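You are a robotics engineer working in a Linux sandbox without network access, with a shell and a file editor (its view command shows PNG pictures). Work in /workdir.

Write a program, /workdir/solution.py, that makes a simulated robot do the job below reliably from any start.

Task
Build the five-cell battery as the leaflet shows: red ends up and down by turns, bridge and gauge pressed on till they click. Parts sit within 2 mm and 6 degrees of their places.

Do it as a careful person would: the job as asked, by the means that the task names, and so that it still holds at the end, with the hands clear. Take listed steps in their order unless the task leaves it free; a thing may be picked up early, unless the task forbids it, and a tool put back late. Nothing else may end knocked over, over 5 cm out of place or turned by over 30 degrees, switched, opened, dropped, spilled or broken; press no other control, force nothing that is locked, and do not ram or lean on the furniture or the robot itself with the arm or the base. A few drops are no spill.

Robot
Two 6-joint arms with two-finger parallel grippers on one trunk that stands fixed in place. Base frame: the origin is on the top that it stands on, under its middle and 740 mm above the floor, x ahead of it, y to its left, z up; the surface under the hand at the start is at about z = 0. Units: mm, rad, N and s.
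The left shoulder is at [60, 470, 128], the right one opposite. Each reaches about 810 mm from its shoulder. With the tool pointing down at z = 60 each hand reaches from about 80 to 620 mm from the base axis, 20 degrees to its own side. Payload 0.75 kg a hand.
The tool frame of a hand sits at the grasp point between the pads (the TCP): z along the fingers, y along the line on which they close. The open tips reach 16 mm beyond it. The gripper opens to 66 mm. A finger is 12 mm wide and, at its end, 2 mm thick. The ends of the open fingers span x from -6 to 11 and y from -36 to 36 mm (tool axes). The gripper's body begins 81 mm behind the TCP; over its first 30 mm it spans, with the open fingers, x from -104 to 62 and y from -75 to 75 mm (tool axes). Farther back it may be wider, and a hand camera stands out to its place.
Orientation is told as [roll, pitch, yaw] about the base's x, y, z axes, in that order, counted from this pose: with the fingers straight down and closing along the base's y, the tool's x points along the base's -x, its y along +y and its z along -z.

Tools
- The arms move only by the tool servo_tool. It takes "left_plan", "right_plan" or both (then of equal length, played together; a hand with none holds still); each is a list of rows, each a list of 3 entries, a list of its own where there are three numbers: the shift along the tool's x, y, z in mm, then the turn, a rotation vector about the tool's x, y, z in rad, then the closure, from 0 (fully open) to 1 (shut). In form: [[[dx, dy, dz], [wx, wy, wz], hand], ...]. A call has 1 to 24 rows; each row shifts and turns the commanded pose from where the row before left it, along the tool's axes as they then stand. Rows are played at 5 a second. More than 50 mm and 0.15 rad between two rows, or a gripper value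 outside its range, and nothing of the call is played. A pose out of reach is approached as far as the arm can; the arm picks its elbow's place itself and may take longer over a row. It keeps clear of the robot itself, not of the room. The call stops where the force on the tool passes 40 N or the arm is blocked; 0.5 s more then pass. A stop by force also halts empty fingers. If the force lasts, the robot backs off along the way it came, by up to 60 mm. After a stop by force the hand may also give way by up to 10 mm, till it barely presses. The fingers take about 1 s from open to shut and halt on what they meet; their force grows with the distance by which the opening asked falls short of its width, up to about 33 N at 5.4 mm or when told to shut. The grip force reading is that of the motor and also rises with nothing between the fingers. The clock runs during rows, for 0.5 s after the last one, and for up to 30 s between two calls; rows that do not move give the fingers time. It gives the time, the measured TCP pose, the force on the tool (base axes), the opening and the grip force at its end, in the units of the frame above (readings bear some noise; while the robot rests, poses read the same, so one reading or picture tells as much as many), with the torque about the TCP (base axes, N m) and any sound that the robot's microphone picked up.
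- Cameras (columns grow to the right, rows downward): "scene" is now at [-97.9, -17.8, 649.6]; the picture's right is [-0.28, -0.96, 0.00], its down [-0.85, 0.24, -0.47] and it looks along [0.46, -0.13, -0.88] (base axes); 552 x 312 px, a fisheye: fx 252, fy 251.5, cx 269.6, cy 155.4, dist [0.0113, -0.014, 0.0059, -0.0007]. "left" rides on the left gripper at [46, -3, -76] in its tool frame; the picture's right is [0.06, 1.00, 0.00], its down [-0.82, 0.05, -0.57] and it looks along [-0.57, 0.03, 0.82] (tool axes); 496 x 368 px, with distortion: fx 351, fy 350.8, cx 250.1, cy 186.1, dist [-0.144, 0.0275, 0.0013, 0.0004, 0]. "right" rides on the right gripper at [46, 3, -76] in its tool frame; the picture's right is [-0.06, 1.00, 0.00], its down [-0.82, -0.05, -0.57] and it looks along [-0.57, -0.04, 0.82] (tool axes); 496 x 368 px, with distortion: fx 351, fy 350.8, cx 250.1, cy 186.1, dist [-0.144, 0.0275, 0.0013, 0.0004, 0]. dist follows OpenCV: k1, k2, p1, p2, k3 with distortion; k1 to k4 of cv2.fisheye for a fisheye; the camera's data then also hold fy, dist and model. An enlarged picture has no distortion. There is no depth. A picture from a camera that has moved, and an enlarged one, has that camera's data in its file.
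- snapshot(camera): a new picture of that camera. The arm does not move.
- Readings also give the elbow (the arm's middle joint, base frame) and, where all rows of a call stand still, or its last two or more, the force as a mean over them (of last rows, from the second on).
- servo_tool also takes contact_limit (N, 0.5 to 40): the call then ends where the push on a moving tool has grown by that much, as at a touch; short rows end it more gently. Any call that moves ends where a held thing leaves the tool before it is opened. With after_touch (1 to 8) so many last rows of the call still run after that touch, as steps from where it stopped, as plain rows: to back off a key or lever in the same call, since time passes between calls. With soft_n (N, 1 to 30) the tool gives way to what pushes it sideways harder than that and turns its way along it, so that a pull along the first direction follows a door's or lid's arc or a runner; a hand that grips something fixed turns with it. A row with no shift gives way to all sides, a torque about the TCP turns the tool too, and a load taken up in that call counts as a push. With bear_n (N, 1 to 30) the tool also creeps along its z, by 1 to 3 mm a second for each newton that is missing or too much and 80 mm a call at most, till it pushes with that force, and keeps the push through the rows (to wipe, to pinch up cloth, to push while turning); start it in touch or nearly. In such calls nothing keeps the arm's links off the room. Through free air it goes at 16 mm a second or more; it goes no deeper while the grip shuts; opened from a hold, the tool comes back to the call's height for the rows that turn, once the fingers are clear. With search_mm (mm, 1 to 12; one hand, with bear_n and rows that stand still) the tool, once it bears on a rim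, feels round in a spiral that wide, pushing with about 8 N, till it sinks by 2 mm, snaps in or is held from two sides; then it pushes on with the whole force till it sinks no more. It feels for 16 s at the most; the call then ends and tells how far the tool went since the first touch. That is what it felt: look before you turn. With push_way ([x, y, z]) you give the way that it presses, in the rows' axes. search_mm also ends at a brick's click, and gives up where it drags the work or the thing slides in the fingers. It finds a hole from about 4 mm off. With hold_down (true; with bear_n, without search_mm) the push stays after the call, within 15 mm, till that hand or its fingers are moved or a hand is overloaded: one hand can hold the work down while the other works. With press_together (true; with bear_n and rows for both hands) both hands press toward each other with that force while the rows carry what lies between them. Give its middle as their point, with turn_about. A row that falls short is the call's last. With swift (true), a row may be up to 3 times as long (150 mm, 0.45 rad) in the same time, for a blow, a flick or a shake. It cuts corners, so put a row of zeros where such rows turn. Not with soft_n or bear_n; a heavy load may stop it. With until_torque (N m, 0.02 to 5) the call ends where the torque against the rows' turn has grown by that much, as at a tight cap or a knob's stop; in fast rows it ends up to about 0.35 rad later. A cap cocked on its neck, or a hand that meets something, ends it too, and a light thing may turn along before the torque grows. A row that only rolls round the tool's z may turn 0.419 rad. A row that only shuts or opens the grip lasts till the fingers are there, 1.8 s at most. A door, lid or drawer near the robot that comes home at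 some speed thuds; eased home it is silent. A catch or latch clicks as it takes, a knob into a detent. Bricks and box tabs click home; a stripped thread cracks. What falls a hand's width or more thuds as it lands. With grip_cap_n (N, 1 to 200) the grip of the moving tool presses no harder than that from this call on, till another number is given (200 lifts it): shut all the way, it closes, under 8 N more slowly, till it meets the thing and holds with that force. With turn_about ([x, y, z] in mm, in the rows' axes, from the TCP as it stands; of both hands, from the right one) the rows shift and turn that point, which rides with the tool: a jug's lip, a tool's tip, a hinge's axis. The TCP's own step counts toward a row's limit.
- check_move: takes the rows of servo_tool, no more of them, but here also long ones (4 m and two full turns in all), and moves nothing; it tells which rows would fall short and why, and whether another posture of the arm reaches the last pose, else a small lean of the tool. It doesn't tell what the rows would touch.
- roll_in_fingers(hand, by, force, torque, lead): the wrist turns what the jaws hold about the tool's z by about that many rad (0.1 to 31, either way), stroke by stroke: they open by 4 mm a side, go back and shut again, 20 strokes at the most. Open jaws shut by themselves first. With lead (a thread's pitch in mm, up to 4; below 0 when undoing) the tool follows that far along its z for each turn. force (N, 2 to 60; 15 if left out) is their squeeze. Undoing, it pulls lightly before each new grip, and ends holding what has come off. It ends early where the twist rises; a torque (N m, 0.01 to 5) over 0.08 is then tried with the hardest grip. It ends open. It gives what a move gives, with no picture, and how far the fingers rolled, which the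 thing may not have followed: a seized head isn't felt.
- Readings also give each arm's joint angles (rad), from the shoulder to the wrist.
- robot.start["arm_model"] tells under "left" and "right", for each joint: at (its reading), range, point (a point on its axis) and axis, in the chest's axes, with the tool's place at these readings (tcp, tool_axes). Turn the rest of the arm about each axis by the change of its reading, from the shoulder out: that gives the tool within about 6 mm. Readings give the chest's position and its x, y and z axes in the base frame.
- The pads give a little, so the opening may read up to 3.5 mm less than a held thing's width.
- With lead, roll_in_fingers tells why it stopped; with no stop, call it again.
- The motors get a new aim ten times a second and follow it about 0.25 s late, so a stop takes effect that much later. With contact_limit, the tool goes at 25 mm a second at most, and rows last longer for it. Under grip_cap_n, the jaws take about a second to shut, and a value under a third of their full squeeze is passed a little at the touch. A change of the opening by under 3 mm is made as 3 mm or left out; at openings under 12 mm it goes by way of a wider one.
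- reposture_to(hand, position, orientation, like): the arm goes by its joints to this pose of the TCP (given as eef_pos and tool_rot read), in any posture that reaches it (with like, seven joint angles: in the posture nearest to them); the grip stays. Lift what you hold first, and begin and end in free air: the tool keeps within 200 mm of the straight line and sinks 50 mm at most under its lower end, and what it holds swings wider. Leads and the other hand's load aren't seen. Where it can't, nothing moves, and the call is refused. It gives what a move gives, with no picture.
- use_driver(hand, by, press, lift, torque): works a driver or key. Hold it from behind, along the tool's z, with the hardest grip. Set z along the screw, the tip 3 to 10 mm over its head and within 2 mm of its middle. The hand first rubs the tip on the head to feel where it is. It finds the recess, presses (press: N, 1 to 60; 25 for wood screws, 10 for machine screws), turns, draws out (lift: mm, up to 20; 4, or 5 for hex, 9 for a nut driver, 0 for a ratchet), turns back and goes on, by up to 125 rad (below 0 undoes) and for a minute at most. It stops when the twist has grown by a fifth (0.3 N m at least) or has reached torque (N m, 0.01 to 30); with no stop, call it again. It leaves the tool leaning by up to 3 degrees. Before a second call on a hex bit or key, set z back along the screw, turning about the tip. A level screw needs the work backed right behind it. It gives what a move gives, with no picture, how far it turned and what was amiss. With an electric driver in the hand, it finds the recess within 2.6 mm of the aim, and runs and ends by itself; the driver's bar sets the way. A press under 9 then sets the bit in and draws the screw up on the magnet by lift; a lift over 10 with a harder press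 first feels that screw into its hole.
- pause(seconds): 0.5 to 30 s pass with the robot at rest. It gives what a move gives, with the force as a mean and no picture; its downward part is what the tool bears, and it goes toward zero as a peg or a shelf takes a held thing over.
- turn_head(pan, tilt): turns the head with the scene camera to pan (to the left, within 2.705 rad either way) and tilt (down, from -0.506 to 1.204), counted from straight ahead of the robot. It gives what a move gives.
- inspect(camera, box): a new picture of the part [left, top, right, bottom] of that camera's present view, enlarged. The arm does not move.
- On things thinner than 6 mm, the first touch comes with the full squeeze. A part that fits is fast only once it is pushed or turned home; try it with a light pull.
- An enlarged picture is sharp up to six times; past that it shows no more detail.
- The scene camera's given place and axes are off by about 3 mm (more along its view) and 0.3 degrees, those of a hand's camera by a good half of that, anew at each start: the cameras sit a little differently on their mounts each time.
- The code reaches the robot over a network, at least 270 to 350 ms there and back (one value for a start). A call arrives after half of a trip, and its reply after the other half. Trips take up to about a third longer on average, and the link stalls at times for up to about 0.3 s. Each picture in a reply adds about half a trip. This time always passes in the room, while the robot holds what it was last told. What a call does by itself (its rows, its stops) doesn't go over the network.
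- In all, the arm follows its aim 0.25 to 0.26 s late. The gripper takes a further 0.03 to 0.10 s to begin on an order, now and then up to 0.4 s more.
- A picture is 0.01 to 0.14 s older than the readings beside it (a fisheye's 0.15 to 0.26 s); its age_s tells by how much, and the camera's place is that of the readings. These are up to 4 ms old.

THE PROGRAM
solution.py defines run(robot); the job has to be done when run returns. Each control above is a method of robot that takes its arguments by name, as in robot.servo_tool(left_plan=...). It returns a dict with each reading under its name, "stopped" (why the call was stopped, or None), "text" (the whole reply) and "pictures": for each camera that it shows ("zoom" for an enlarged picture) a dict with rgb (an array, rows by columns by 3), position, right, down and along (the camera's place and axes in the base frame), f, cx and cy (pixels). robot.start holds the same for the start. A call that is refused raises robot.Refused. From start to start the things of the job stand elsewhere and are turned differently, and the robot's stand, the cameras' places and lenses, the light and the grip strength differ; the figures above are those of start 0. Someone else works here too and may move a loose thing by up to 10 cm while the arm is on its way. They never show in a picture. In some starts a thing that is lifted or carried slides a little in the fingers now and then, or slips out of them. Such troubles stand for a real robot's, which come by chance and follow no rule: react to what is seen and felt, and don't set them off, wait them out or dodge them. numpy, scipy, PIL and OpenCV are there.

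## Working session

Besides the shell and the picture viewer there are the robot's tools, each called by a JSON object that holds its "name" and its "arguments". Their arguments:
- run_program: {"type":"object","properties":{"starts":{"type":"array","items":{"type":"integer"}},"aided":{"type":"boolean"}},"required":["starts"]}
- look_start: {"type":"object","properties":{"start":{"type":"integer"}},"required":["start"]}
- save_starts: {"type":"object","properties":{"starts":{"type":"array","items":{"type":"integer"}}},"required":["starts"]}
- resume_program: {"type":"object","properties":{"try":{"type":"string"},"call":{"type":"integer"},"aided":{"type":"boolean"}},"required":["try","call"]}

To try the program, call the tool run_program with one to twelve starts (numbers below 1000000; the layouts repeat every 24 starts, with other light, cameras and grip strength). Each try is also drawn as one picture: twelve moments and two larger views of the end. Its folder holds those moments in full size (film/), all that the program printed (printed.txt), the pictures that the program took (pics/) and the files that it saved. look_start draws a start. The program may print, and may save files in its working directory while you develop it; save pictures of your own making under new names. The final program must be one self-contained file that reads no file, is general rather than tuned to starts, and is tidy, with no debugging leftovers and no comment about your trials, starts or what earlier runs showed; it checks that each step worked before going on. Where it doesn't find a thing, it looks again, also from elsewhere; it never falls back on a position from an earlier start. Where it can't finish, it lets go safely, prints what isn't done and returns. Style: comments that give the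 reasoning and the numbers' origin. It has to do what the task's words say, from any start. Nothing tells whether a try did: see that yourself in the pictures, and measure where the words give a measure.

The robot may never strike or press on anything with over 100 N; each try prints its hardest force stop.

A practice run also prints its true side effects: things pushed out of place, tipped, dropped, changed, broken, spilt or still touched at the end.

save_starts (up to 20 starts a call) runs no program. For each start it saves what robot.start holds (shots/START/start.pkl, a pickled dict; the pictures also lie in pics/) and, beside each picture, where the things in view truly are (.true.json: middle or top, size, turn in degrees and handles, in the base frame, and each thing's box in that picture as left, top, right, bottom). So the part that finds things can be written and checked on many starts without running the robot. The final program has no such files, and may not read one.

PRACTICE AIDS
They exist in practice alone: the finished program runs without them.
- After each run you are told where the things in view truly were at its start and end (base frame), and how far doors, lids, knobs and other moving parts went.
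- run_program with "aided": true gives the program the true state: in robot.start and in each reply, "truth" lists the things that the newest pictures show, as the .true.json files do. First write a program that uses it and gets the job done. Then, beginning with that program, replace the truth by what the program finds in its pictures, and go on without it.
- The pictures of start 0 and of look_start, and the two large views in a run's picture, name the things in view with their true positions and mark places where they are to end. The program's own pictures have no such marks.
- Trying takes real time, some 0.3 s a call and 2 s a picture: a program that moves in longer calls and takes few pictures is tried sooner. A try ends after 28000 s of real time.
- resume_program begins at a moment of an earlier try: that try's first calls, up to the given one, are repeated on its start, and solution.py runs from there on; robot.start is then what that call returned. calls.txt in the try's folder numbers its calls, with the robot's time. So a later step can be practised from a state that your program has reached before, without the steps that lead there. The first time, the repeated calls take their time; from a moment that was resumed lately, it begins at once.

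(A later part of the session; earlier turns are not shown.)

```bash
cd /workdir; cat src/p1* src/p2* src/p3*
```

```text
"""Build the five-cell battery with the right arm.

Every thing on the bench has a model made of boxes and cylinders. Its edges are fitted to the
pictures, and one Kalman filter turns these fits into the poses of the things and into the
errors of the arm's joints and of both cameras. Each part is looked at before it is gripped,
again in the fingers, and once more in its place. Units: mm, rad, N and s.
"""
import re
from collections import namedtuple
from contextlib import contextmanager
from itertools import groupby, product
from operator import itemgetter

import cv2
import numpy as np
from scipy.signal import fftconvolve
from scipy.sparse.csgraph import dijkstra
from scipy.spatial.transform import Rotation

first = itemgetter(0)


class Trouble(Exception):
    """A step did not go as it should; the bench has to be looked over again."""


class Halted(Trouble):
    """The arm did not get to the end of a move."""


class Dropped(Trouble):
    """The part has left the fingers."""


# ---------------------------------------------------------------- poses, as 4 x 4 matrices

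def frame(rotation=np.eye(3), origin=(0, 0, 0)):
    pose = np.eye(4)
    pose[:3, :3], pose[:3, 3] = rotation, origin
    return pose


def shift(x=0, y=0, z=0):
    return frame(origin=(x, y, z))


def turn(x=0, y=0, z=0):
    return frame(cv2.Rodrigues(np.array([x, y, z], float))[0])


def inv(pose):
    return frame(pose[:3, :3].T, -pose[:3, :3].T @ pose[:3, 3])


def apply(pose, points):
    return np.asarray(points, float) @ pose[:3, :3].T + pose[:3, 3]


def step(x):
    """The pose of a twist: three shifts, then a rotation vector."""
    return shift(*x[:3]) @ turn(*x[3:])


def twist(pose):
    return np.r_[pose[:3, 3], Rotation.from_matrix(pose[:3, :3]).as_rotvec()]


def adjoint(pose):
    """Carries a small twist from the axes of `pose` into those that `pose` is given in."""
    rotation = pose[:3, :3]
    return np.block([[rotation, np.cross(pose[:3, 3], rotation.T).T], [np.zeros((3, 3)), rotation]])


def spread(sigmas, axes=np.eye(4)):
    """Covariance of a pose whose six errors are independent along `axes`, given in its own frame."""
    carry = adjoint(axes)
    return carry @ np.diag(np.square(sigmas)) @ carry.T


def level_at(pose, point):
    """The bench's axes at a point of a thing, in the thing's frame."""
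    return inv(pose) @ frame(origin=apply(pose, point))


def lifted(pose, height):
    return shift(z=height) @ pose


def circle(count):
    return np.linspace(0, 2 * np.pi, count, endpoint=False)


BALL = np.array([way / np.linalg.norm(way) for way in np.array(list(product((-1, 0, 1), repeat=3))) if way.any()])


# ---------------------------------------------------------------- shapes

TABLE, BLACK, ORANGE, PURPLE, RED, GREEN, WOOD, GREY, METAL, PAPER = range(10)
EDGE_GAP = 1.5                      # between the points at which an edge is looked for


class Prism:
    """An upright box or cylinder in its thing's frame, less its holes.

    `rims` tells which of its lower and upper rim are sharp enough to measure by.
    """

    def __init__(self, paint, middle, half, z, corner=0., holes=(), rims=(True, True)):
        self.paint, self.z, self.corner, self.holes, self.sharp = paint, z, corner, holes, rims
        self.middle, self.half = np.array(middle, float), np.array(half, float)
        self.round = corner >= max(half)

    def span(self, origin, rays):
        """Where each ray (a column) enters and leaves the prism, and through which faces."""
        a, b = (self.z[0] - origin[2]) / rays[2], (self.z[1] - origin[2]) / rays[2]
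        enter, leave = np.minimum(a, b), np.maximum(a, b)
        face_in, face_out = np.zeros((2, len(a)), int)
        start = origin[:2] - self.middle
        if self.round:
            norm = rays[0] ** 2 + rays[1] ** 2
            nearest = -(start @ rays[:2]) / norm
            square = nearest ** 2 - (start @ start - self.corner ** 2) / norm
            chord = np.sqrt(np.maximum(square, 0))
            slabs = [(np.where(square > 0, nearest - chord, np.inf), nearest + chord)]
        else:
            ends = [((-h - s) / r, (h - s) / r) for h, s, r in zip(self.half, start, rays)]
            slabs = [(np.minimum(a, b), np.maximum(a, b)) for a, b in ends]
        for face, (a, b) in enumerate(slabs, 1):
            face_in[a > enter], face_out[b < leave] = face, face
            enter, leave = np.maximum(enter, a), np.minimum(leave, b)
        return enter, leave, face_in, face_out

    def hit(self, origin, rays):
        enter, leave, face, _ = self.span(origin, rays)
        for k, hole in enumerate(self.holes, 1):
            a, b, _, wall = hole.span(origin, rays)
            inside = (a <= enter + 1e-6) & (b > enter)
            enter, face = np.where(inside, b, enter), np.where(inside, wall + 3 * k, face)
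        return np.where((enter < leave - 1e-6) & (enter > 0), enter, np.inf), face

    def outline(self, gap):
        """Points round the prism's footprint, and its direction at each."""
        if self.round:
            angle = circle(max(12, int(2 * np.pi * self.corner / gap)))
            out = np.c_[np.cos(angle), np.sin(angle)]
            return self.middle + self.corner * out, out[:, ::-1] * [-1, 1]
        points, along = [], []
        for out in np.array([(1, 0), (-1, 0), (0, 1), (0, -1)]):
            length = self.half @ abs(out[::-1]) - max(self.corner, 0.4)
            for s in np.linspace(-length, length, max(2, int(2 * length / gap))):
                points.append(self.middle + out * self.half + s * out[::-1])
                along.append(out[::-1])
        return np.array(points), np.array(along)

    def rims(self):
        """Rows of a point on a sharp rim and the rim's direction there."""
        points, along = self.outline(EDGE_GAP)
        flat = np.zeros(len(points))
        own = [np.c_[points, flat + z, along, flat] for z, sharp in zip(self.z, self.sharp) if sharp]
        return own + [rim for hole in self.holes for rim in hole.rims()]

    def uprights(self, eye):
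        """The same for a box's upright edges, or for a cylinder's outline as seen from `eye`."""
        low, high = self.z
        if high - low < 3 or (self.corner and not self.round):
            return []
        if self.round:
            sight = eye[:2] - self.middle
            wide = np.arccos(min(1, self.corner / np.hypot(*sight)))
            angle = np.arctan2(sight[1], sight[0]) + np.array([wide, -wide])
            feet = self.middle + self.corner * np.c_[np.cos(angle), np.sin(angle)]
        else:
            feet = self.middle + self.half * list(product((1, -1), repeat=2))
        heights = np.linspace(low + 1, high - 1, int((high - low) / EDGE_GAP))
        return [np.array([(*foot, z, 0, 0, 1) for foot in feet for z in heights])]

    def moved(self, pose):
        """The same prism in a frame whose axes are parallel to its own, or opposite."""
        ends = apply(pose, [(*self.middle, z) for z in self.z])
        order = 1 if pose[2, 2] > 0 else -1
        return Prism(self.paint, ends[0, :2], self.half, ends[::order, 2], self.corner,
                     [hole.moved(pose) for hole in self.holes], self.sharp[::order])

    def distance(self, points):
        """How far each point is from the prism, its holes filled; below 0 inside it."""
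        side = abs(points[:, :2] - self.middle) - self.half + self.corner
        side = np.hypot(*np.maximum(side, 0).T) + np.minimum(side.max(1), 0) - self.corner
        up = np.maximum(self.z[0] - points[:, 2], points[:, 2] - self.z[1])
        return np.hypot(np.maximum(side, 0), np.maximum(up, 0)) + np.minimum(np.maximum(side, up), 0)


def disc(paint, middle, radius, z, **more):
    return Prism(paint, middle, (radius, radius), z, radius, **more)


class Kind:
    """The model of a thing: its prisms, the colours that betray it and the ways it can rest.

    The rare ways are believed only where they fit a picture better by a tenth. `lean` is how far it
    may be from level as it rests: a loose part may lie over a board's edge.
    """

    def __init__(self, name, colours, prisms, rests=(np.eye(4),), rare=(), lean=0.15):
        self.name, self.colours, self.prisms, self.lean = name, colours, prisms, lean
        self.rests = [(rest, 1) for rest in rests] + [(rest, 0.9) for rest in rare]
        self.rims = np.vstack([rim for prism in prisms for rim in prism.rims()])
        low = np.min([[*(p.middle - p.half), p.z[0]] for p in prisms], 0)
        high = np.max([[*(p.middle + p.half), p.z[1]] for p in prisms], 0)
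        self.corners = np.array(list(product(*zip(low, high))))
        self.middle, self.half, self.radius = (low + high) / 2, (high - low) / 2, np.linalg.norm(high - low) / 2
        self.skin = np.array([(*point, z) for p in prisms for point in p.outline(6)[0]
                              for z in np.linspace(*p.z, 2 + int((p.z[1] - p.z[0]) / 12))])

    def edges(self, eye):
        return np.vstack([self.rims] + [edge for prism in self.prisms for edge in prism.uprights(eye)])

    def distance(self, points):
        return np.min([prism.distance(points) for prism in self.prisms], 0)


# ---------------------------------------------------------------- the things, as measured in close-ups

# In the finished battery all these frames are parallel: x along the row of cells, the card on the -y side.
SOCKETS = [(24 * k, 0) for k in range(-2, 3)]
POSTS = [(-72, 0), (72, 0)]
BASE_TOP = 6                        # of the two wooden boards and of the holder's plate
BEVEL = 1.0                         # their lower edges show this far above the table
LEVEL = 1e-3
UPPER_RIM, NO_RIM = (False, True), (False, False)
UPRIGHT, OVERTURNED = np.eye(4), turn(x=np.pi)
ON_ITS_SIDE = turn(x=np.pi / 2), turn(x=-np.pi / 2)

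HOLDER = Kind("holder", [BLACK], [
    Prism(BLACK, (0, -8.1), (81.8, 29.8), (BEVEL, BASE_TOP), 5),
    Prism(BLACK, (0, 0), (62, 14), (BASE_TOP, 26), 3,
          [disc(None, at, radius, z, rims=UPPER_RIM) for radius, z in ((11, (24.6, 26)), (9.5, (BASE_TOP, 24.6)))
           for at in SOCKETS]),
    *[disc(METAL, at, 5, (BASE_TOP, 6.3), rims=UPPER_RIM) for at in SOCKETS],
    *[disc(BLACK, at, 6.4, (BASE_TOP, 48.3)) for at in POSTS],
    *[disc(BLACK, at, 3.9, (48.3, 77), rims=NO_RIM) for at in POSTS],
    *[Prism(BLACK, (x, -28), (3.2, 4), (BASE_TOP, 24.6)) for x in (-28.25, 28.25)]],
    lean=LEVEL)
CARD = Kind("card", [GREEN, BLACK], [
    Prism(GREEN, (0, 0), (28, 0.8), (-19, 19)),
    Prism(BLACK, (-15.1, -1.9), (5.9, 1.1), (2.8, 12.3)),
    Prism(BLACK, (14.5, -2.9), (5.5, 2.1), (1, 11)),
    *[Prism(METAL, (x, -2.9), (2.6, 2.1), (-5.5, 0), 2, rims=NO_RIM) for x in (-6.7, 1.2)]],
    rare=ON_ITS_SIDE)
CELL = Kind("cell", [PURPLE, RED], [
    disc(PURPLE, (0, 0), 9.1, (-31.9, 20.1)),
    disc(RED, (0, 0), 9.1, (20.1, 31.8), rims=UPPER_RIM),
    disc(METAL, (0, 0), 4.6, (31.8, 32.4), rims=UPPER_RIM),
    disc(METAL, (0, 0), 6.9, (-32.3, -31.9), rims=(True, False))],
    (UPRIGHT, OVERTURNED, ON_ITS_SIDE[0]))
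SPACER = Kind("spacer", [ORANGE], [
    Prism(ORANGE, (0, 0), (80, 14), (-4, 4), 4,
          [disc(None, at, 10, (-4, 4)) for at in SOCKETS] + [disc(None, at, 4.5, (-4, 4)) for at in POSTS])],
    rare=ON_ITS_SIDE[:1])
BRIDGE = Kind("bridge", [ORANGE, RED], [
    Prism(ORANGE, (0, 0), (81.7, 15.8), (-6.4, 7), 4),
    Prism(ORANGE, (0, 0), (19.5, 11.6), (7, 12.2), 0, [Prism(None, (0, 0), (17.4, 9.4), (7, 12.2))]),
    *[disc(paint, (x, 0), 5.85, (7, 15.1)) for paint, x in ((RED, -52), (BLACK, 52))],
    *[disc(METAL, (x, 0), 2.4, (15.1, 16.3), rims=UPPER_RIM) for x in (-52, 52)]],
    rare=(OVERTURNED, *ON_ITS_SIDE))
GAUGE = Kind("gauge", [BLACK, GREEN], [
    Prism(BLACK, (0, 0), (16.85, 8.85), (-8.85, 8.85)),
    *[Prism(GREEN, (7.06 * k, 0), (2.7, 4.55), (8.85, 8.95), rims=UPPER_RIM) for k in (-1.5, -0.5, 0.5, 1.5)]],
    (UPRIGHT, ON_ITS_SIDE[0]), (turn(x=np.pi / 4), OVERTURNED, turn(y=np.pi / 2)))
# Turned so, a part keeps its outline and differs only in its colours.
LOOK_ALIKES = {CARD: [turn(z=np.pi)], CELL: [OVERTURNED], BRIDGE: [turn(z=np.pi)], GAUGE: [OVERTURNED, *ON_ITS_SIDE]}
# Their holes repeat, so a part of them fits a picture just as well when it is off by a whole socket.
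REPEATING = HOLDER, SPACER
RACK = Kind("rack", [WOOD], [
    Prism(WOOD, (0, 0), (80, 65), (BEVEL, BASE_TOP)),
    *[Prism(GREY, (0, y), (xs[-1] + 16.5, 14), (BASE_TOP, 21.7), 4,
            [disc(None, (x, y), 10.2, (BASE_TOP, 21.7), rims=UPPER_RIM) for x in xs])
      for y, xs in ((-28, (-50, 0, 50)), (28, (-25, 25)))]],
    lean=LEVEL)
BOARD = Kind("parts board", [WOOD], [
    Prism(WOOD, (0, 0), (95, 85), (BEVEL, BASE_TOP)),
    *[Prism(GREY, (x, -67), (3.2, 4), (BASE_TOP, 20)) for x in (-68.3, -11.7)]],
    lean=LEVEL)
# The leaflet is an A3 sheet on a stand. It is known by its large drawing of the battery from above.
LEAFLET = Kind("leaflet", [ORANGE, BLACK], [
    Prism(PAPER, (0, 148.5), (210, 148.5), (-3, 0)),
    Prism(BLACK, (101.5, 46), (92.5, 34), (0, 0.1), 6, rims=UPPER_RIM),
    Prism(ORANGE, (101.5, 55), (92.5, 18), (0.1, 0.2), 4, rims=UPPER_RIM),
    Prism(BLACK, (101.5, 55), (20, 11), (0.2, 0.3), rims=UPPER_RIM)],
    (turn(x=np.radians(62)),), lean=0.03)
# What belongs to the robot and the room, in the base frame. The arm's base is three tiers under the shoulder.
ARM_BASE = [Kind("arm's base", [], [disc(BLACK, (60, -470), radius, (0, top))])
            for radius, top in ((110, 18), (74, 80), (52, 150))]
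KEEP_OUT = Kind("zone round the base", [], [disc(BLACK, (60, -470), 110, (-50, 87))])      # as check_move tells it
FIXTURES = ARM_BASE + [Kind("mast", [], [disc(GREY, (0, 0), 55, (0, 650))]),
                       Kind("wall", [], [Prism(PAPER, (300, -750), (600, 100), (0, 900))])]
```

```bash
cd /workdir; cp -r src bak/src_j; cat src/p4* src/p5*
```

```text
# ---------------------------------------------------------------- vision

# The paints' colours under white light, the table's taken as 1.
PALETTE = np.array([(1, 1, 1), (.25, .25, .27), (1.2, .62, .12), (.55, .35, .85), (1.1, .22, .2), (.22, .52, .27),
                    (1.05, .85, .55), (.7, .7, .72), (.95, .95, .95), (1.25, 1.18, 1.08)])
SEEN_AS = np.array([TABLE, BLACK, ORANGE, PURPLE, RED, GREEN, WOOD, TABLE, TABLE, TABLE])
Edges = namedtuple("Edges", "points pixels normals before beyond")
Fit = namedtuple("Fit", "pose information quality")
# Merits: a true fit in plain view is good or at least likely, one that is askew is fair, and a false one is less.
GOOD, LIKELY, FAIR = 0.8, 0.7, 0.55
SCATTER = np.random.default_rng(0).normal(size=(40, 6))     # where a poor fit begins again, in sigmas


class Picture:
    """An enlarged picture, which is free of distortion, with its colours balanced on the table's.

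    Its paints are named on a grid of samples, `pitch` pixels apart.
    """

    def __init__(self, data, white, pitch=3):
        self.f, self.centre = data["f"], np.array([data["cx"], data["cy"]])
        self.pose, self.rgb, self.pitch = camera_pose(data), data["rgb"], pitch
        self.size = np.array(self.rgb.shape[1::-1])
        self.soft = cv2.GaussianBlur(self.rgb.astype(np.float32), (0, 0), 0.8) / np.float32(white)
        self.paints = name_paints(self.soft[::pitch, ::pitch].copy())
        self.samples = np.indices(self.paints.shape)[::-1].reshape(2, -1).T * pitch
        self.hidden = np.zeros(self.paints.shape, np.uint8)

    def hide(self, corners):
        """Mark what lies behind a convex piece of the robot."""
        if (corners[:, 2] > 5).sum() > 2:
            outline = cv2.convexHull(np.int32(self.pixels(corners[corners[:, 2] > 5]) / self.pitch * 16))
            cv2.fillConvexPoly(self.hidden, outline, 1, shift=4)

    def pixels(self, points):
        return points[..., :2] / np.maximum(points[..., 2:], 1) * self.f + self.centre

    def rays(self, pixels):
        return np.c_[(pixels - self.centre) / self.f, np.ones(len(pixels))]

    def shows(self, pixels):
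        inside = ((pixels > 4) & (pixels < self.size - 5)).all(1)
        column, row = np.clip(pixels / self.pitch + 0.5, 0, np.array(self.hidden.shape[::-1]) - 1).astype(int).T
        return inside & (self.hidden[row, column] == 0)


def name_paints(colours):
    """The likeliest paint of each pixel, by bounds that lie between the palette's hues. A glare turns orange pink."""
    hue, saturation, value = cv2.split(cv2.cvtColor(colours, cv2.COLOR_RGB2HSV))
    tinted = (saturation > 0.2) & (saturation * value > 0.06)
    return np.select([tinted & ((hue < 13) | (hue > 330)),
                      tinted & (hue < 48) & (saturation > np.interp(hue, (20, 32), (0.3, 0.7))),
                      tinted & (hue < 56) & (value > 0.3),
                      tinted & (hue >= 56) & (hue < 175),
                      tinted & (hue > 245),
                      value < 0.5],
                     [RED, ORANGE, WOOD, GREEN, PURPLE, BLACK], TABLE)


def camera_pose(data):
    axes = np.array([data["right"], data["down"], data["along"]]).T
    return frame(Rotation.from_matrix(axes).as_matrix(), data["position"])


def cast(bodies, rays):
    """Depth, paint, face and body that each ray meets first; bodies are (kind, pose in the camera)."""
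    depth = np.full(len(rays), np.inf)
    paint, face, body = np.zeros(len(rays), int), np.zeros(len(rays), int), np.full(len(rays), -1)
    unit = rays / np.linalg.norm(rays, axis=1)[:, None]
    for n, (kind, pose) in enumerate(bodies):
        middle = apply(pose, kind.middle)
        near = np.flatnonzero(middle @ middle - (unit @ middle) ** 2 < kind.radius ** 2)
        eye, own = inv(pose)[:3, 3], (rays[near] @ pose[:3, :3]).T + 1e-12
        for k, prism in enumerate(kind.prisms if len(near) else ()):
            distance, side = prism.hit(eye, own)
            first = distance < depth[near]
            met = near[first]
            depth[met], paint[met], body[met] = distance[first], prism.paint, n
            face[met] = (n * 64 + k + 1) * 64 + side[first]
    return depth, paint, face, body


def sketch(picture, bodies):
    """The paint that each sample should show, and the number of the body there."""
    _, paint, _, body = cast(bodies, picture.rays(picture.samples))
    return SEEN_AS[paint].reshape(picture.paints.shape), body.reshape(picture.paints.shape)


def grown(mask, by):
    return cv2.dilate(np.uint8(mask), np.ones((2 * by + 1,) * 2)) > 0


def unexplained(picture, bodies):
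    """The samples that show neither the robot nor the paint of one of these bodies."""
    paint, body = sketch(picture, bodies)
    free = picture.hidden == 0
    for colour in range(BLACK, GREY):
        free &= ~(grown(paint == colour, 1) & (picture.paints == colour))
    for n, (kind, _) in enumerate(bodies):
        if kind is LEAFLET:         # its many small drawings are not in the model
            free &= body != n
    return free


def misses(picture, kind):
    """How much each sample speaks against the body's being there; a foreign paint may just lie on top of it."""
    return np.where(np.isin(picture.paints, [TABLE, WOOD, *kind.colours]), 1, 0.25)


def agreement(picture, bodies):
    """For each colour of the first body, how many samples agree with the picture and how many bear on it."""
    kind = bodies[0][0]
    paint, body = sketch(picture, bodies)
    shown, counts = picture.hidden == 0, []
    near = grown((body == 0) & (paint != TABLE), 3) & shown
    for colour in kind.colours:
        due, seen = (body == 0) & (paint == colour) & shown, picture.paints == colour
        lacking = misses(picture, kind)[due & ~grown(seen, 1)].sum()
        counts.append(((due & seen).sum(), lacking + (near & seen & ~grown(paint == colour, 1)).sum()))
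    return np.array(counts)[:, 0], np.sum(counts, 1) + 1


def likeness(picture, bodies, pose):
    """The share of agreement at this pose. Colours count by the root of their area, so a small one has its say."""
    hits, total = agreement(picture, [(bodies[0][0], pose)] + bodies[1:])
    return (hits / np.sqrt(total)).sum() / np.sqrt(total).sum()


def mistaken(picture, bodies, pose):
    """Whether the colours speak clearly for the first body's lying the other way round."""
    return any(likeness(picture, bodies, pose @ turned) > likeness(picture, bodies, pose) + 0.1
               for turned in LOOK_ALIKES.get(bodies[0][0], ()))


def slide(picture, free, kind, pose, doubt):
    """Move a body across the picture, as far as `doubt` allows, to where its paints match best; with the score."""
    paint = sketch(picture, [(kind, pose)])[0]
    own = paint != TABLE
    if not own.any():
        return 0, pose
    layers = [(grown(own, 2) & ~own, -0.5 * np.isin(picture.paints, kind.colours))]
    layers += [(paint == colour, np.where(picture.paints == colour, 1, -misses(picture, kind)))
               for colour in kind.colours]
    score = sum(fftconvolve(np.float32(votes * free), np.float32(mask[::-1, ::-1])) for mask, votes in layers)
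    moves = (np.indices(score.shape).reshape(2, -1).T - own.shape + 1)[:, ::-1] * picture.pitch
    ray = picture.rays(picture.samples[own.ravel()].mean(0)[None])
    middle = apply(inv(pose), ray * apply(pose, kind.middle)[2])
    jacobian = slopes(picture, pose, middle[[0, 0]], np.eye(2))
    firmness = np.linalg.inv(jacobian @ doubt @ jacobian.T)
    best = np.argmax(score.ravel() - 1e6 * ((moves @ firmness * moves).sum(1) > 16))      # within four sigmas
    return score.flat[best], pose @ step(doubt @ jacobian.T @ firmness @ moves[best])


def visible_edges(picture, bodies):
    """The edge points of the first body that show, with no other edge within 2.5 px to confuse them."""
    kind, pose = bodies[0]
    edges = kind.edges(inv(pose)[:3, 3])
    points = apply(pose, edges[:, :3])
    pixels = picture.pixels(points)
    along = picture.pixels(apply(pose, edges[:, :3] + 0.1 * edges[:, 3:])) - pixels
    length = np.hypot(*along.T) + 1e-9
    normals = along[:, ::-1] * [-1, 1] / length[:, None]
    keep = np.flatnonzero(picture.shows(pixels) & (points[:, 2] > 20) & (length * points[:, 2] > 0.02 * picture.f))
    keep = keep[cast(bodies, picture.rays(pixels[keep]))[0] > points[keep, 2] - 0.3]
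    probes = np.vstack([pixels[keep] + s * normals[keep] for s in (-2.5, -0.3, 0.3, 2.5)])
    _, paint, face, _ = (result.reshape(4, -1) for result in cast(bodies, picture.rays(probes)))
    plain = (paint[0] == paint[1]) & (paint[2] == paint[3]) & (face[1] != face[2])
    plain &= (paint[1] != paint[2]) | ((face[0] == face[1]) & (face[2] == face[3]))
    keep = keep[plain]
    return Edges(edges[keep, :3], pixels[keep], normals[keep], paint[1, plain], paint[2, plain])


def find_edges(picture, edges, reach):
    """How far along its normal each edge point really lies, and how distinct it is there (0 to 1)."""
    way = np.arange(-reach - 2, reach + 2.1, 0.5)
    lines = edges.pixels[:, None] + way[None, :, None] * edges.normals[:, None]
    aside = (edges.normals[:, ::-1] * [-1.5, 1.5])[:, None]
    colour = sum(cv2.remap(picture.soft, np.float32(lines + k * aside), None, cv2.INTER_LINEAR,
                           borderMode=cv2.BORDER_REPLICATE) for k in (-1, 0, 1)) / 3
    change, way = colour[:, 2:] - colour[:, :-2], way[1:-1]
    strength = np.linalg.norm(change, axis=2)
    # Between two paints that differ clearly, the colour has to change the right way.
    expected = PALETTE[edges.beyond] - PALETTE[edges.before]
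    contrast = np.linalg.norm(expected, axis=1)[:, None]
    strength[(contrast > 0.4) & (np.einsum("nkc,nc->nk", change, expected) < 0.2 * contrast * strength)] = 0
    peak = (strength[:, 1:-1] >= strength[:, :-2]) & (strength[:, 1:-1] > strength[:, 2:])
    score = peak * np.sqrt(strength[:, 1:-1]) * np.exp(-0.5 * (way[1:-1] / (0.6 * reach)) ** 2)
    best, rows = score.argmax(1) + 1, np.arange(len(score))
    a, b, c = (strength[rows, best + k] for k in (-1, 0, 1))
    weight = np.clip((b - 0.02) / 0.09, 0, 1) * (score.max(1) > 0)      # the grain reaches 0.02
    return (way[best] + 0.25 * (a - c) / np.minimum(a - 2 * b + c, -1e-6)) * (weight > 0), weight


def slopes(picture, pose, points, normals):
    """Pixels that each point moves along its normal per unit of the body's twist."""
    seen = apply(pose, points)
    pull = np.c_[normals, -(normals * seen[:, :2]).sum(1) / seen[:, 2]] * picture.f / seen[:, 2:] @ pose[:3, :3]
    return np.c_[pull, np.cross(points, pull)]


def fit_edges(picture, bodies, start, doubt, widest):
    """Fit the first body to the picture, from `start`; its listed pose is the prior, `doubt` its covariance.

    The quality is the share of its edges, by their contrast, that then lie within 1.2 px or 0.4 mm of a real one.
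    """
    (kind, prior), pose, firmness = bodies[0], start, np.linalg.inv(doubt)
    for reach in np.geomspace(widest, 3, 4):
        edges = visible_edges(picture, [(kind, pose)] + bodies[1:])
        if len(edges.points) < 12:
            return None
        offset, weight = find_edges(picture, edges, reach)
        jacobian = slopes(picture, pose, edges.points, edges.normals)
        so_far, x = twist(inv(prior) @ pose), np.zeros(6)
        for scale in reach / np.arange(1, 6):
            # Errors run alike along an edge, so each point counts as no better than half the reach.
            trust = weight / (1 + ((offset - jacobian @ x) / scale) ** 2) ** 2 / (reach / 2) ** 2
            information = jacobian.T @ (jacobian * trust[:, None])
            x = np.linalg.solve(information + firmness, jacobian.T @ (trust * offset) - firmness @ so_far)
        pose = pose @ step(x)
    clear = np.clip(np.linalg.norm(PALETTE[edges.beyond] - PALETTE[edges.before], axis=1) / 0.4, 0.1, 1)
    met = (abs(offset - jacobian @ x) < max(1.2, 0.4 * picture.f / pose[2, 3])) & (weight > 0.1)
    return Fit(pose, information, clear[met].sum() / (clear.sum() + 2))


def rated_fit(picture, bodies, start, doubt, widest):
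    """An edge fit, after its merit: 1 where all its edges and all its colours agree with the picture."""
    fit = fit_edges(picture, bodies, start, doubt, widest)
    if fit is None:
        return 0, None
    # A glare turns black as light as the table. The holder has edges enough to go by; the gauge, if nearly all are met.
    at_least = {HOLDER: fit.quality, GAUGE: 2 * fit.quality - 1.1}.get(bodies[0][0], 0)
    return (fit.quality + max(likeness(picture, bodies, fit.pose), at_least)) / 2, fit


def best_fit(picture, bodies, doubt, widest):
    """Fit the first body from its listed pose and, while that comes out poor, from elsewhere within `doubt`."""
    kind, prior = bodies[0]

    def starts():
        free, pose = unexplained(picture, bodies[1:]), prior
        for _ in range(2):
            pose = slide(picture, free, kind, pose, doubt)[1]
        yield pose
        yield from (prior @ step(jump) for jump in SCATTER @ np.linalg.cholesky(doubt).T)
        if kind is HOLDER and fit and doubt[0, 0] > 10 ** 2:        # one socket may have been taken for another
            yield from [fit.pose @ shift(*socket) for socket in SOCKETS]

    merit, fit = rated_fit(picture, bodies, prior, doubt, widest)
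    tried = [picture.pixels(apply(prior, kind.corners))]
    for start in starts() if merit < GOOD else ():
        corners = picture.pixels(apply(start, kind.corners))
        if merit < GOOD and abs(corners - tried).max((1, 2)).min() > 8:      # a fit reaches that far by itself
            tried.append(corners)
            merit, fit = max((merit, fit), rated_fit(picture, bodies, start, doubt, 10), key=first)
    moved = twist(inv(prior) @ fit.pose) if fit else np.zeros(6)
    return merit * (moved @ np.linalg.solve(doubt, moved) < 50), fit        # seven sigmas off, it is something else


def model_error(pose, points):
    """The covariance that no fit of these edge points gets below, as models and edges are off by 0.15 to 0.3 mm.

    From afar they are off by more. The distance is told by the size alone, so it is the worse the smaller
    the part that shows.
    """
    x, y, z = middle = apply(pose, points.mean(0))
    distance = np.linalg.norm(middle)
    sight = inv(pose) @ turn(z=np.arctan2(y, x)) @ turn(y=np.arccos(z / distance)) @ shift(z=distance)
    size = np.linalg.norm(apply(inv(sight), points)[:, :2].std(0))
    sigmas = np.array([0.15, 0.15, 0.3 * distance / size, 0.25 / size, 0.25 / size, 0.15 / size])
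    return spread(sigmas * max(1, distance / 300), sight)


# ---------------------------------------------------------------- the arm

# The right arm's sizes and joint ranges, as robot.start["arm_model"] gives them (its third joint is fixed).
SHOULDER, UPPER_ARM, FOREARM, WRIST = np.array([60., -470., 128.]), np.array([60., 0., 300.]), 300., 199.8
# The ranges are cut by 0.1 rad to leave room for corrections. The elbow and the wrist's bend keep
# off their singularities, at 0.2 and 0 rad, near which the arm does not follow its aim.
LOWEST, HIGHEST = np.array([-2.95, -1.7, 0.7, -2.95, 0.3, -2.95]), np.array([2.95, 1.12, 3.0, 2.95, 2.1, 2.95])
DOWN = turn(y=np.pi)                # the tool's axes when its roll, pitch and yaw are 0
WIDE = 66.                          # the gripper's full opening


def links(joints):
    """The frames after the six joints, the last of them moved out to the TCP."""
    waist = frame(origin=SHOULDER) @ turn(z=joints[0])
    upper = waist @ turn(y=joints[1])
    fore = upper @ shift(*UPPER_ARM) @ turn(y=joints[2])
    rolled = fore @ shift(z=FOREARM) @ turn(z=joints[3])
    bent = rolled @ turn(y=joints[4])
    return waist, upper, fore, rolled, bent, bent @ turn(z=joints[5]) @ shift(z=WRIST)


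def tool_pose(joints):
    return links(joints)[-1]


def tool_slopes(joints):
    """The tool's twist per radian of each joint."""
    frames = links(joints)
    return np.array([adjoint(inv(frames[-1]) @ link)[:, axis] for link, axis in zip(frames, (5, 4, 4, 5, 4, 5))]).T


def joints_for(tool):
    """The elbow-up joint angles for a pose of the tool, or for many; out of reach, the arm points toward it."""
    x, y, z = np.moveaxis(tool[..., :3, 3] - WRIST * tool[..., :3, 2] - SHOULDER, -1, 0)
    upper, crook = np.linalg.norm(UPPER_ARM), np.arctan2(UPPER_ARM[0], UPPER_ARM[2])
    bend = np.arccos(np.clip((x ** 2 + y ** 2 + z ** 2 - upper ** 2 - FOREARM ** 2) / (2 * upper * FOREARM), -1, 1))
    lean = np.arctan2(np.hypot(x, y), z) - np.arctan2(FOREARM * np.sin(bend), upper + FOREARM * np.cos(bend))
    waist, pitch = np.arctan2(y, x), lean + bend
    along = np.stack([np.sin(pitch) * np.cos(waist), np.sin(pitch) * np.sin(waist), np.cos(pitch)], -1)
    side = np.stack([-np.sin(waist), np.cos(waist), 0 * waist], -1)
    rest = np.stack([np.cross(side, along), side, along], -2) @ tool[..., :3, :3]      # the tool in the forearm's axes
    return np.stack([waist, lean - crook, bend + crook, np.arctan2(rest[..., 1, 2], rest[..., 0, 2]),
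                     np.arccos(np.clip(rest[..., 2, 2], -1, 1)), np.arctan2(rest[..., 2, 1], -rest[..., 2, 0])], -1)


def spare_turn(joints):
    """How far each joint is from the nearer end of its range."""
    return np.minimum(joints - LOWEST, HIGHEST - joints)


def arch(start, goal, bulge, count=9):
    """A way from one set of joint angles to another, from whose middle the joints swerve by `bulge`."""
    shares = np.linspace(0, 1, count)
    way = start + np.outer(shares ** 2 * (3 - 2 * shares), goal - start) + np.outer(np.sin(np.pi * shares), bulge)
    return np.clip(way, np.min([LOWEST, start, goal], 0), np.max([HIGHEST, start, goal], 0))


def read_tool(reply):
    return frame(Rotation.from_euler("xyz", reply["right_tool_rot"]).as_matrix(), reply["right_eef_pos"]) @ DOWN


def stride(before, after):
    """The move between two sets of joint angles, in rows of the longest kind (50 mm, 0.15 rad) less a margin."""
    move = twist(inv(tool_pose(before)) @ tool_pose(after))
    return max(np.linalg.norm(move[:3]) / 48, np.linalg.norm(move[3:]) / 0.144)


def paced(way, pace):
    """Rows along a list of joint angles, at `pace` of the top speed, gentle at both ends."""
    gone = np.cumsum([0] + [stride(a, b) + 1e-9 for a, b in zip(way, way[1:])])
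    count = int(gone[-1] / pace + 2)
    speed = np.minimum(1, np.minimum(np.arange(count) + 0.7, count - 0.3 - np.arange(count)) / 2)
    marks = np.cumsum(speed) / speed.sum() * gone[-1]
    return list(np.array([np.interp(marks, gone, joint) for joint in np.transpose(way)]).T)


class Arm:
    """Drives the right arm by its joint readings, making up for the joints' sag and friction.

    A joint that turns comes to rest at its aim, plus its sag, less its drag in the way it turned.
    Both are learned after every free move, starting from what is usual for this arm.
    """

    def __init__(self, robot):
        self.robot, self.clicks = robot, 0
        self.load = None                # the width of what the fingers hold
        self.take(robot.start)
        self.aim, self.closure = self.joints, 0.
        self.sag, self.drag = np.zeros(6), np.array([3, 17, 11, 4, 5, 4]) * 1e-3
        self.doubt = np.array([np.diag([8e-3, 0.3 * drag]) ** 2 for drag in self.drag])

    def take(self, reply):
        self.joints, self.opening = joints_for(read_tool(reply)), reply["right_grip_width"]
        self.push = reply["right_wrist_force"][2]
        self.clicks += bool(re.search("heard:.*(snap|click)", reply["text"]))

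    def row(self, before, after):
        move = twist(inv(tool_pose(before)) @ tool_pose(after))
        return [move[:3].tolist(), move[3:].tolist(), self.closure]

    def play(self, aims, **options):
        """Send joint aims as rows, up to 24 a call; a step that is too long for one row is split."""
        way = [self.aim]
        for aim in aims:
            way.extend(np.linspace(way[-1], aim, int(1.03 * stride(way[-1], aim)) + 2)[1:])
        for part in np.array_split(np.arange(1, len(way)), (len(way) + 22) // 24):
            reply = self.robot.servo_tool(right_plan=[self.row(way[k - 1], way[k]) for k in part], **options)
            self.take(reply)
            self.aim = way[part[-1]]
            halt = reply["stopped"] or ("a pose was out of reach" if "out of reach" in reply["text"] else "")
            if halt:
                self.aim = self.joints      # the next rows count from where the arm is
                self.doubt[:, 0, 0] += 8e-3 ** 2
            # The pads give by 3.5 mm at the most, so fingers that are 5 mm closer hold nothing.
            if self.load and ("left the tool" in halt or self.opening < self.load - 5):
                raise Dropped("the part has left the fingers")
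            if halt:
                raise Halted(halt)

    def reaches(self, tool):
        """Whether the robot, which keeps a distance from its own body, would come to this reading of the tool."""
        way = [*arch(self.aim, joints_for(tool @ shift(z=-80)), (0, -0.35, 0, 0, 0, 0)), joints_for(tool) - self.sag]
        rows = [self.row(*pair) for pair in zip(way, way[1:])]
        return "fall short" not in self.robot.check_move(right_plan=rows)["text"]

    def follow(self, rows, opening=None, free=True, **options):
        """Move through these joint readings, one a row; `free` says that nothing is touched on the way."""
        if opening is not None:
            self.closure = 1 - float(opening) / WIDE
        trail = [self.joints] * 3 + rows
        # A joint has to be led by its whole drag as soon as it is to turn by 2 mrad.
        ways = [np.clip((row - earlier) / 2e-3, -1, 1) for row, earlier in zip(rows, trail)]
        aims = [row - self.sag + way * self.drag for row, way in zip(rows, ways)]
        self.play(aims + aims[-1:], **options)
        # The sag changes with the posture. What each joint misses its goal by corrects its sag and its drag.
        self.doubt[:, 0, 0] += (1e-3 + 8e-3 * min(1, np.linalg.norm(rows[-1] - trail[0]))) ** 2
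        for j in np.flatnonzero(abs(ways[-1]) == 1) if free else ():
            weights = np.array([1, -ways[-1][j]])
            gain = self.doubt[j] @ weights / (weights @ self.doubt[j] @ weights + 2e-3 ** 2)
            miss = np.clip(self.joints[j] - rows[-1][j], -0.03, 0.03)       # more than that is no sag
            self.sag[j], self.drag[j] = (self.sag[j], self.drag[j]) + gain * miss
            self.doubt[j] -= np.outer(gain, weights @ self.doubt[j])

    def grip(self, opening):
        """Work the fingers alone, and wait for them."""
        self.closure = 1 - float(opening) / WIDE
        self.play([self.aim] * 2)


def slab(*sections):
    """Corners of a solid between two rectangles, each given as z, two x and two y."""
    return np.array([(x, y, z) for z, xs, ys in sections for x, y in product(xs, ys)], float)


def finger(side, opening):
    """A finger's three pieces in the tool's frame: a wedge, thin at the tip, whose pad leans back a little."""
    sections = [(z, xs, side * (opening / 2 + np.array(ys))) for z, xs, ys in (
        (16, (-3, 8), (0, 2)), (-30, (-19, 24), (3, 23)), (-52, (-28, 33), (5, 28)), (-75, (-20, 25), (6, 28)))]
    return [slab(*pair) for pair in zip(sections, sections[1:])]


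def block(xs, ys, zs):
    return slab(*[(z, xs, ys) for z in zs])


# The finger rail, the camera, the bracket opposite it and the wrist, in the tool's frame. Like the fingers,
# they have the sizes that the robot's description gives, filled in from pictures of the hand.
HAND = [block((-24, 32), (-75, 75), (-75, -104)), block((32, 62), (-11, 11), (-68, -92)),
        block((-108, -20), (-26, 26), (-98, -150)), block((-42, 42), (-42, 42), (-104, -235))]


def studded(piece, gap):
    """Points on the faces of a piece, about `gap` apart."""
    corners = piece.reshape(2, 2, 2, 3)
    counts = [2 + int(np.linalg.norm(np.diff(corners, axis=k), axis=3).max() / gap) for k in range(3)]
    shares = [np.linspace((1, 0), (0, 1), count) for count in counts]
    outer = np.ones(counts, bool)
    outer[1:-1, 1:-1, 1:-1] = False
    return np.einsum("ai,bj,ck,ijkx->abcx", *shares, corners)[outer]
```

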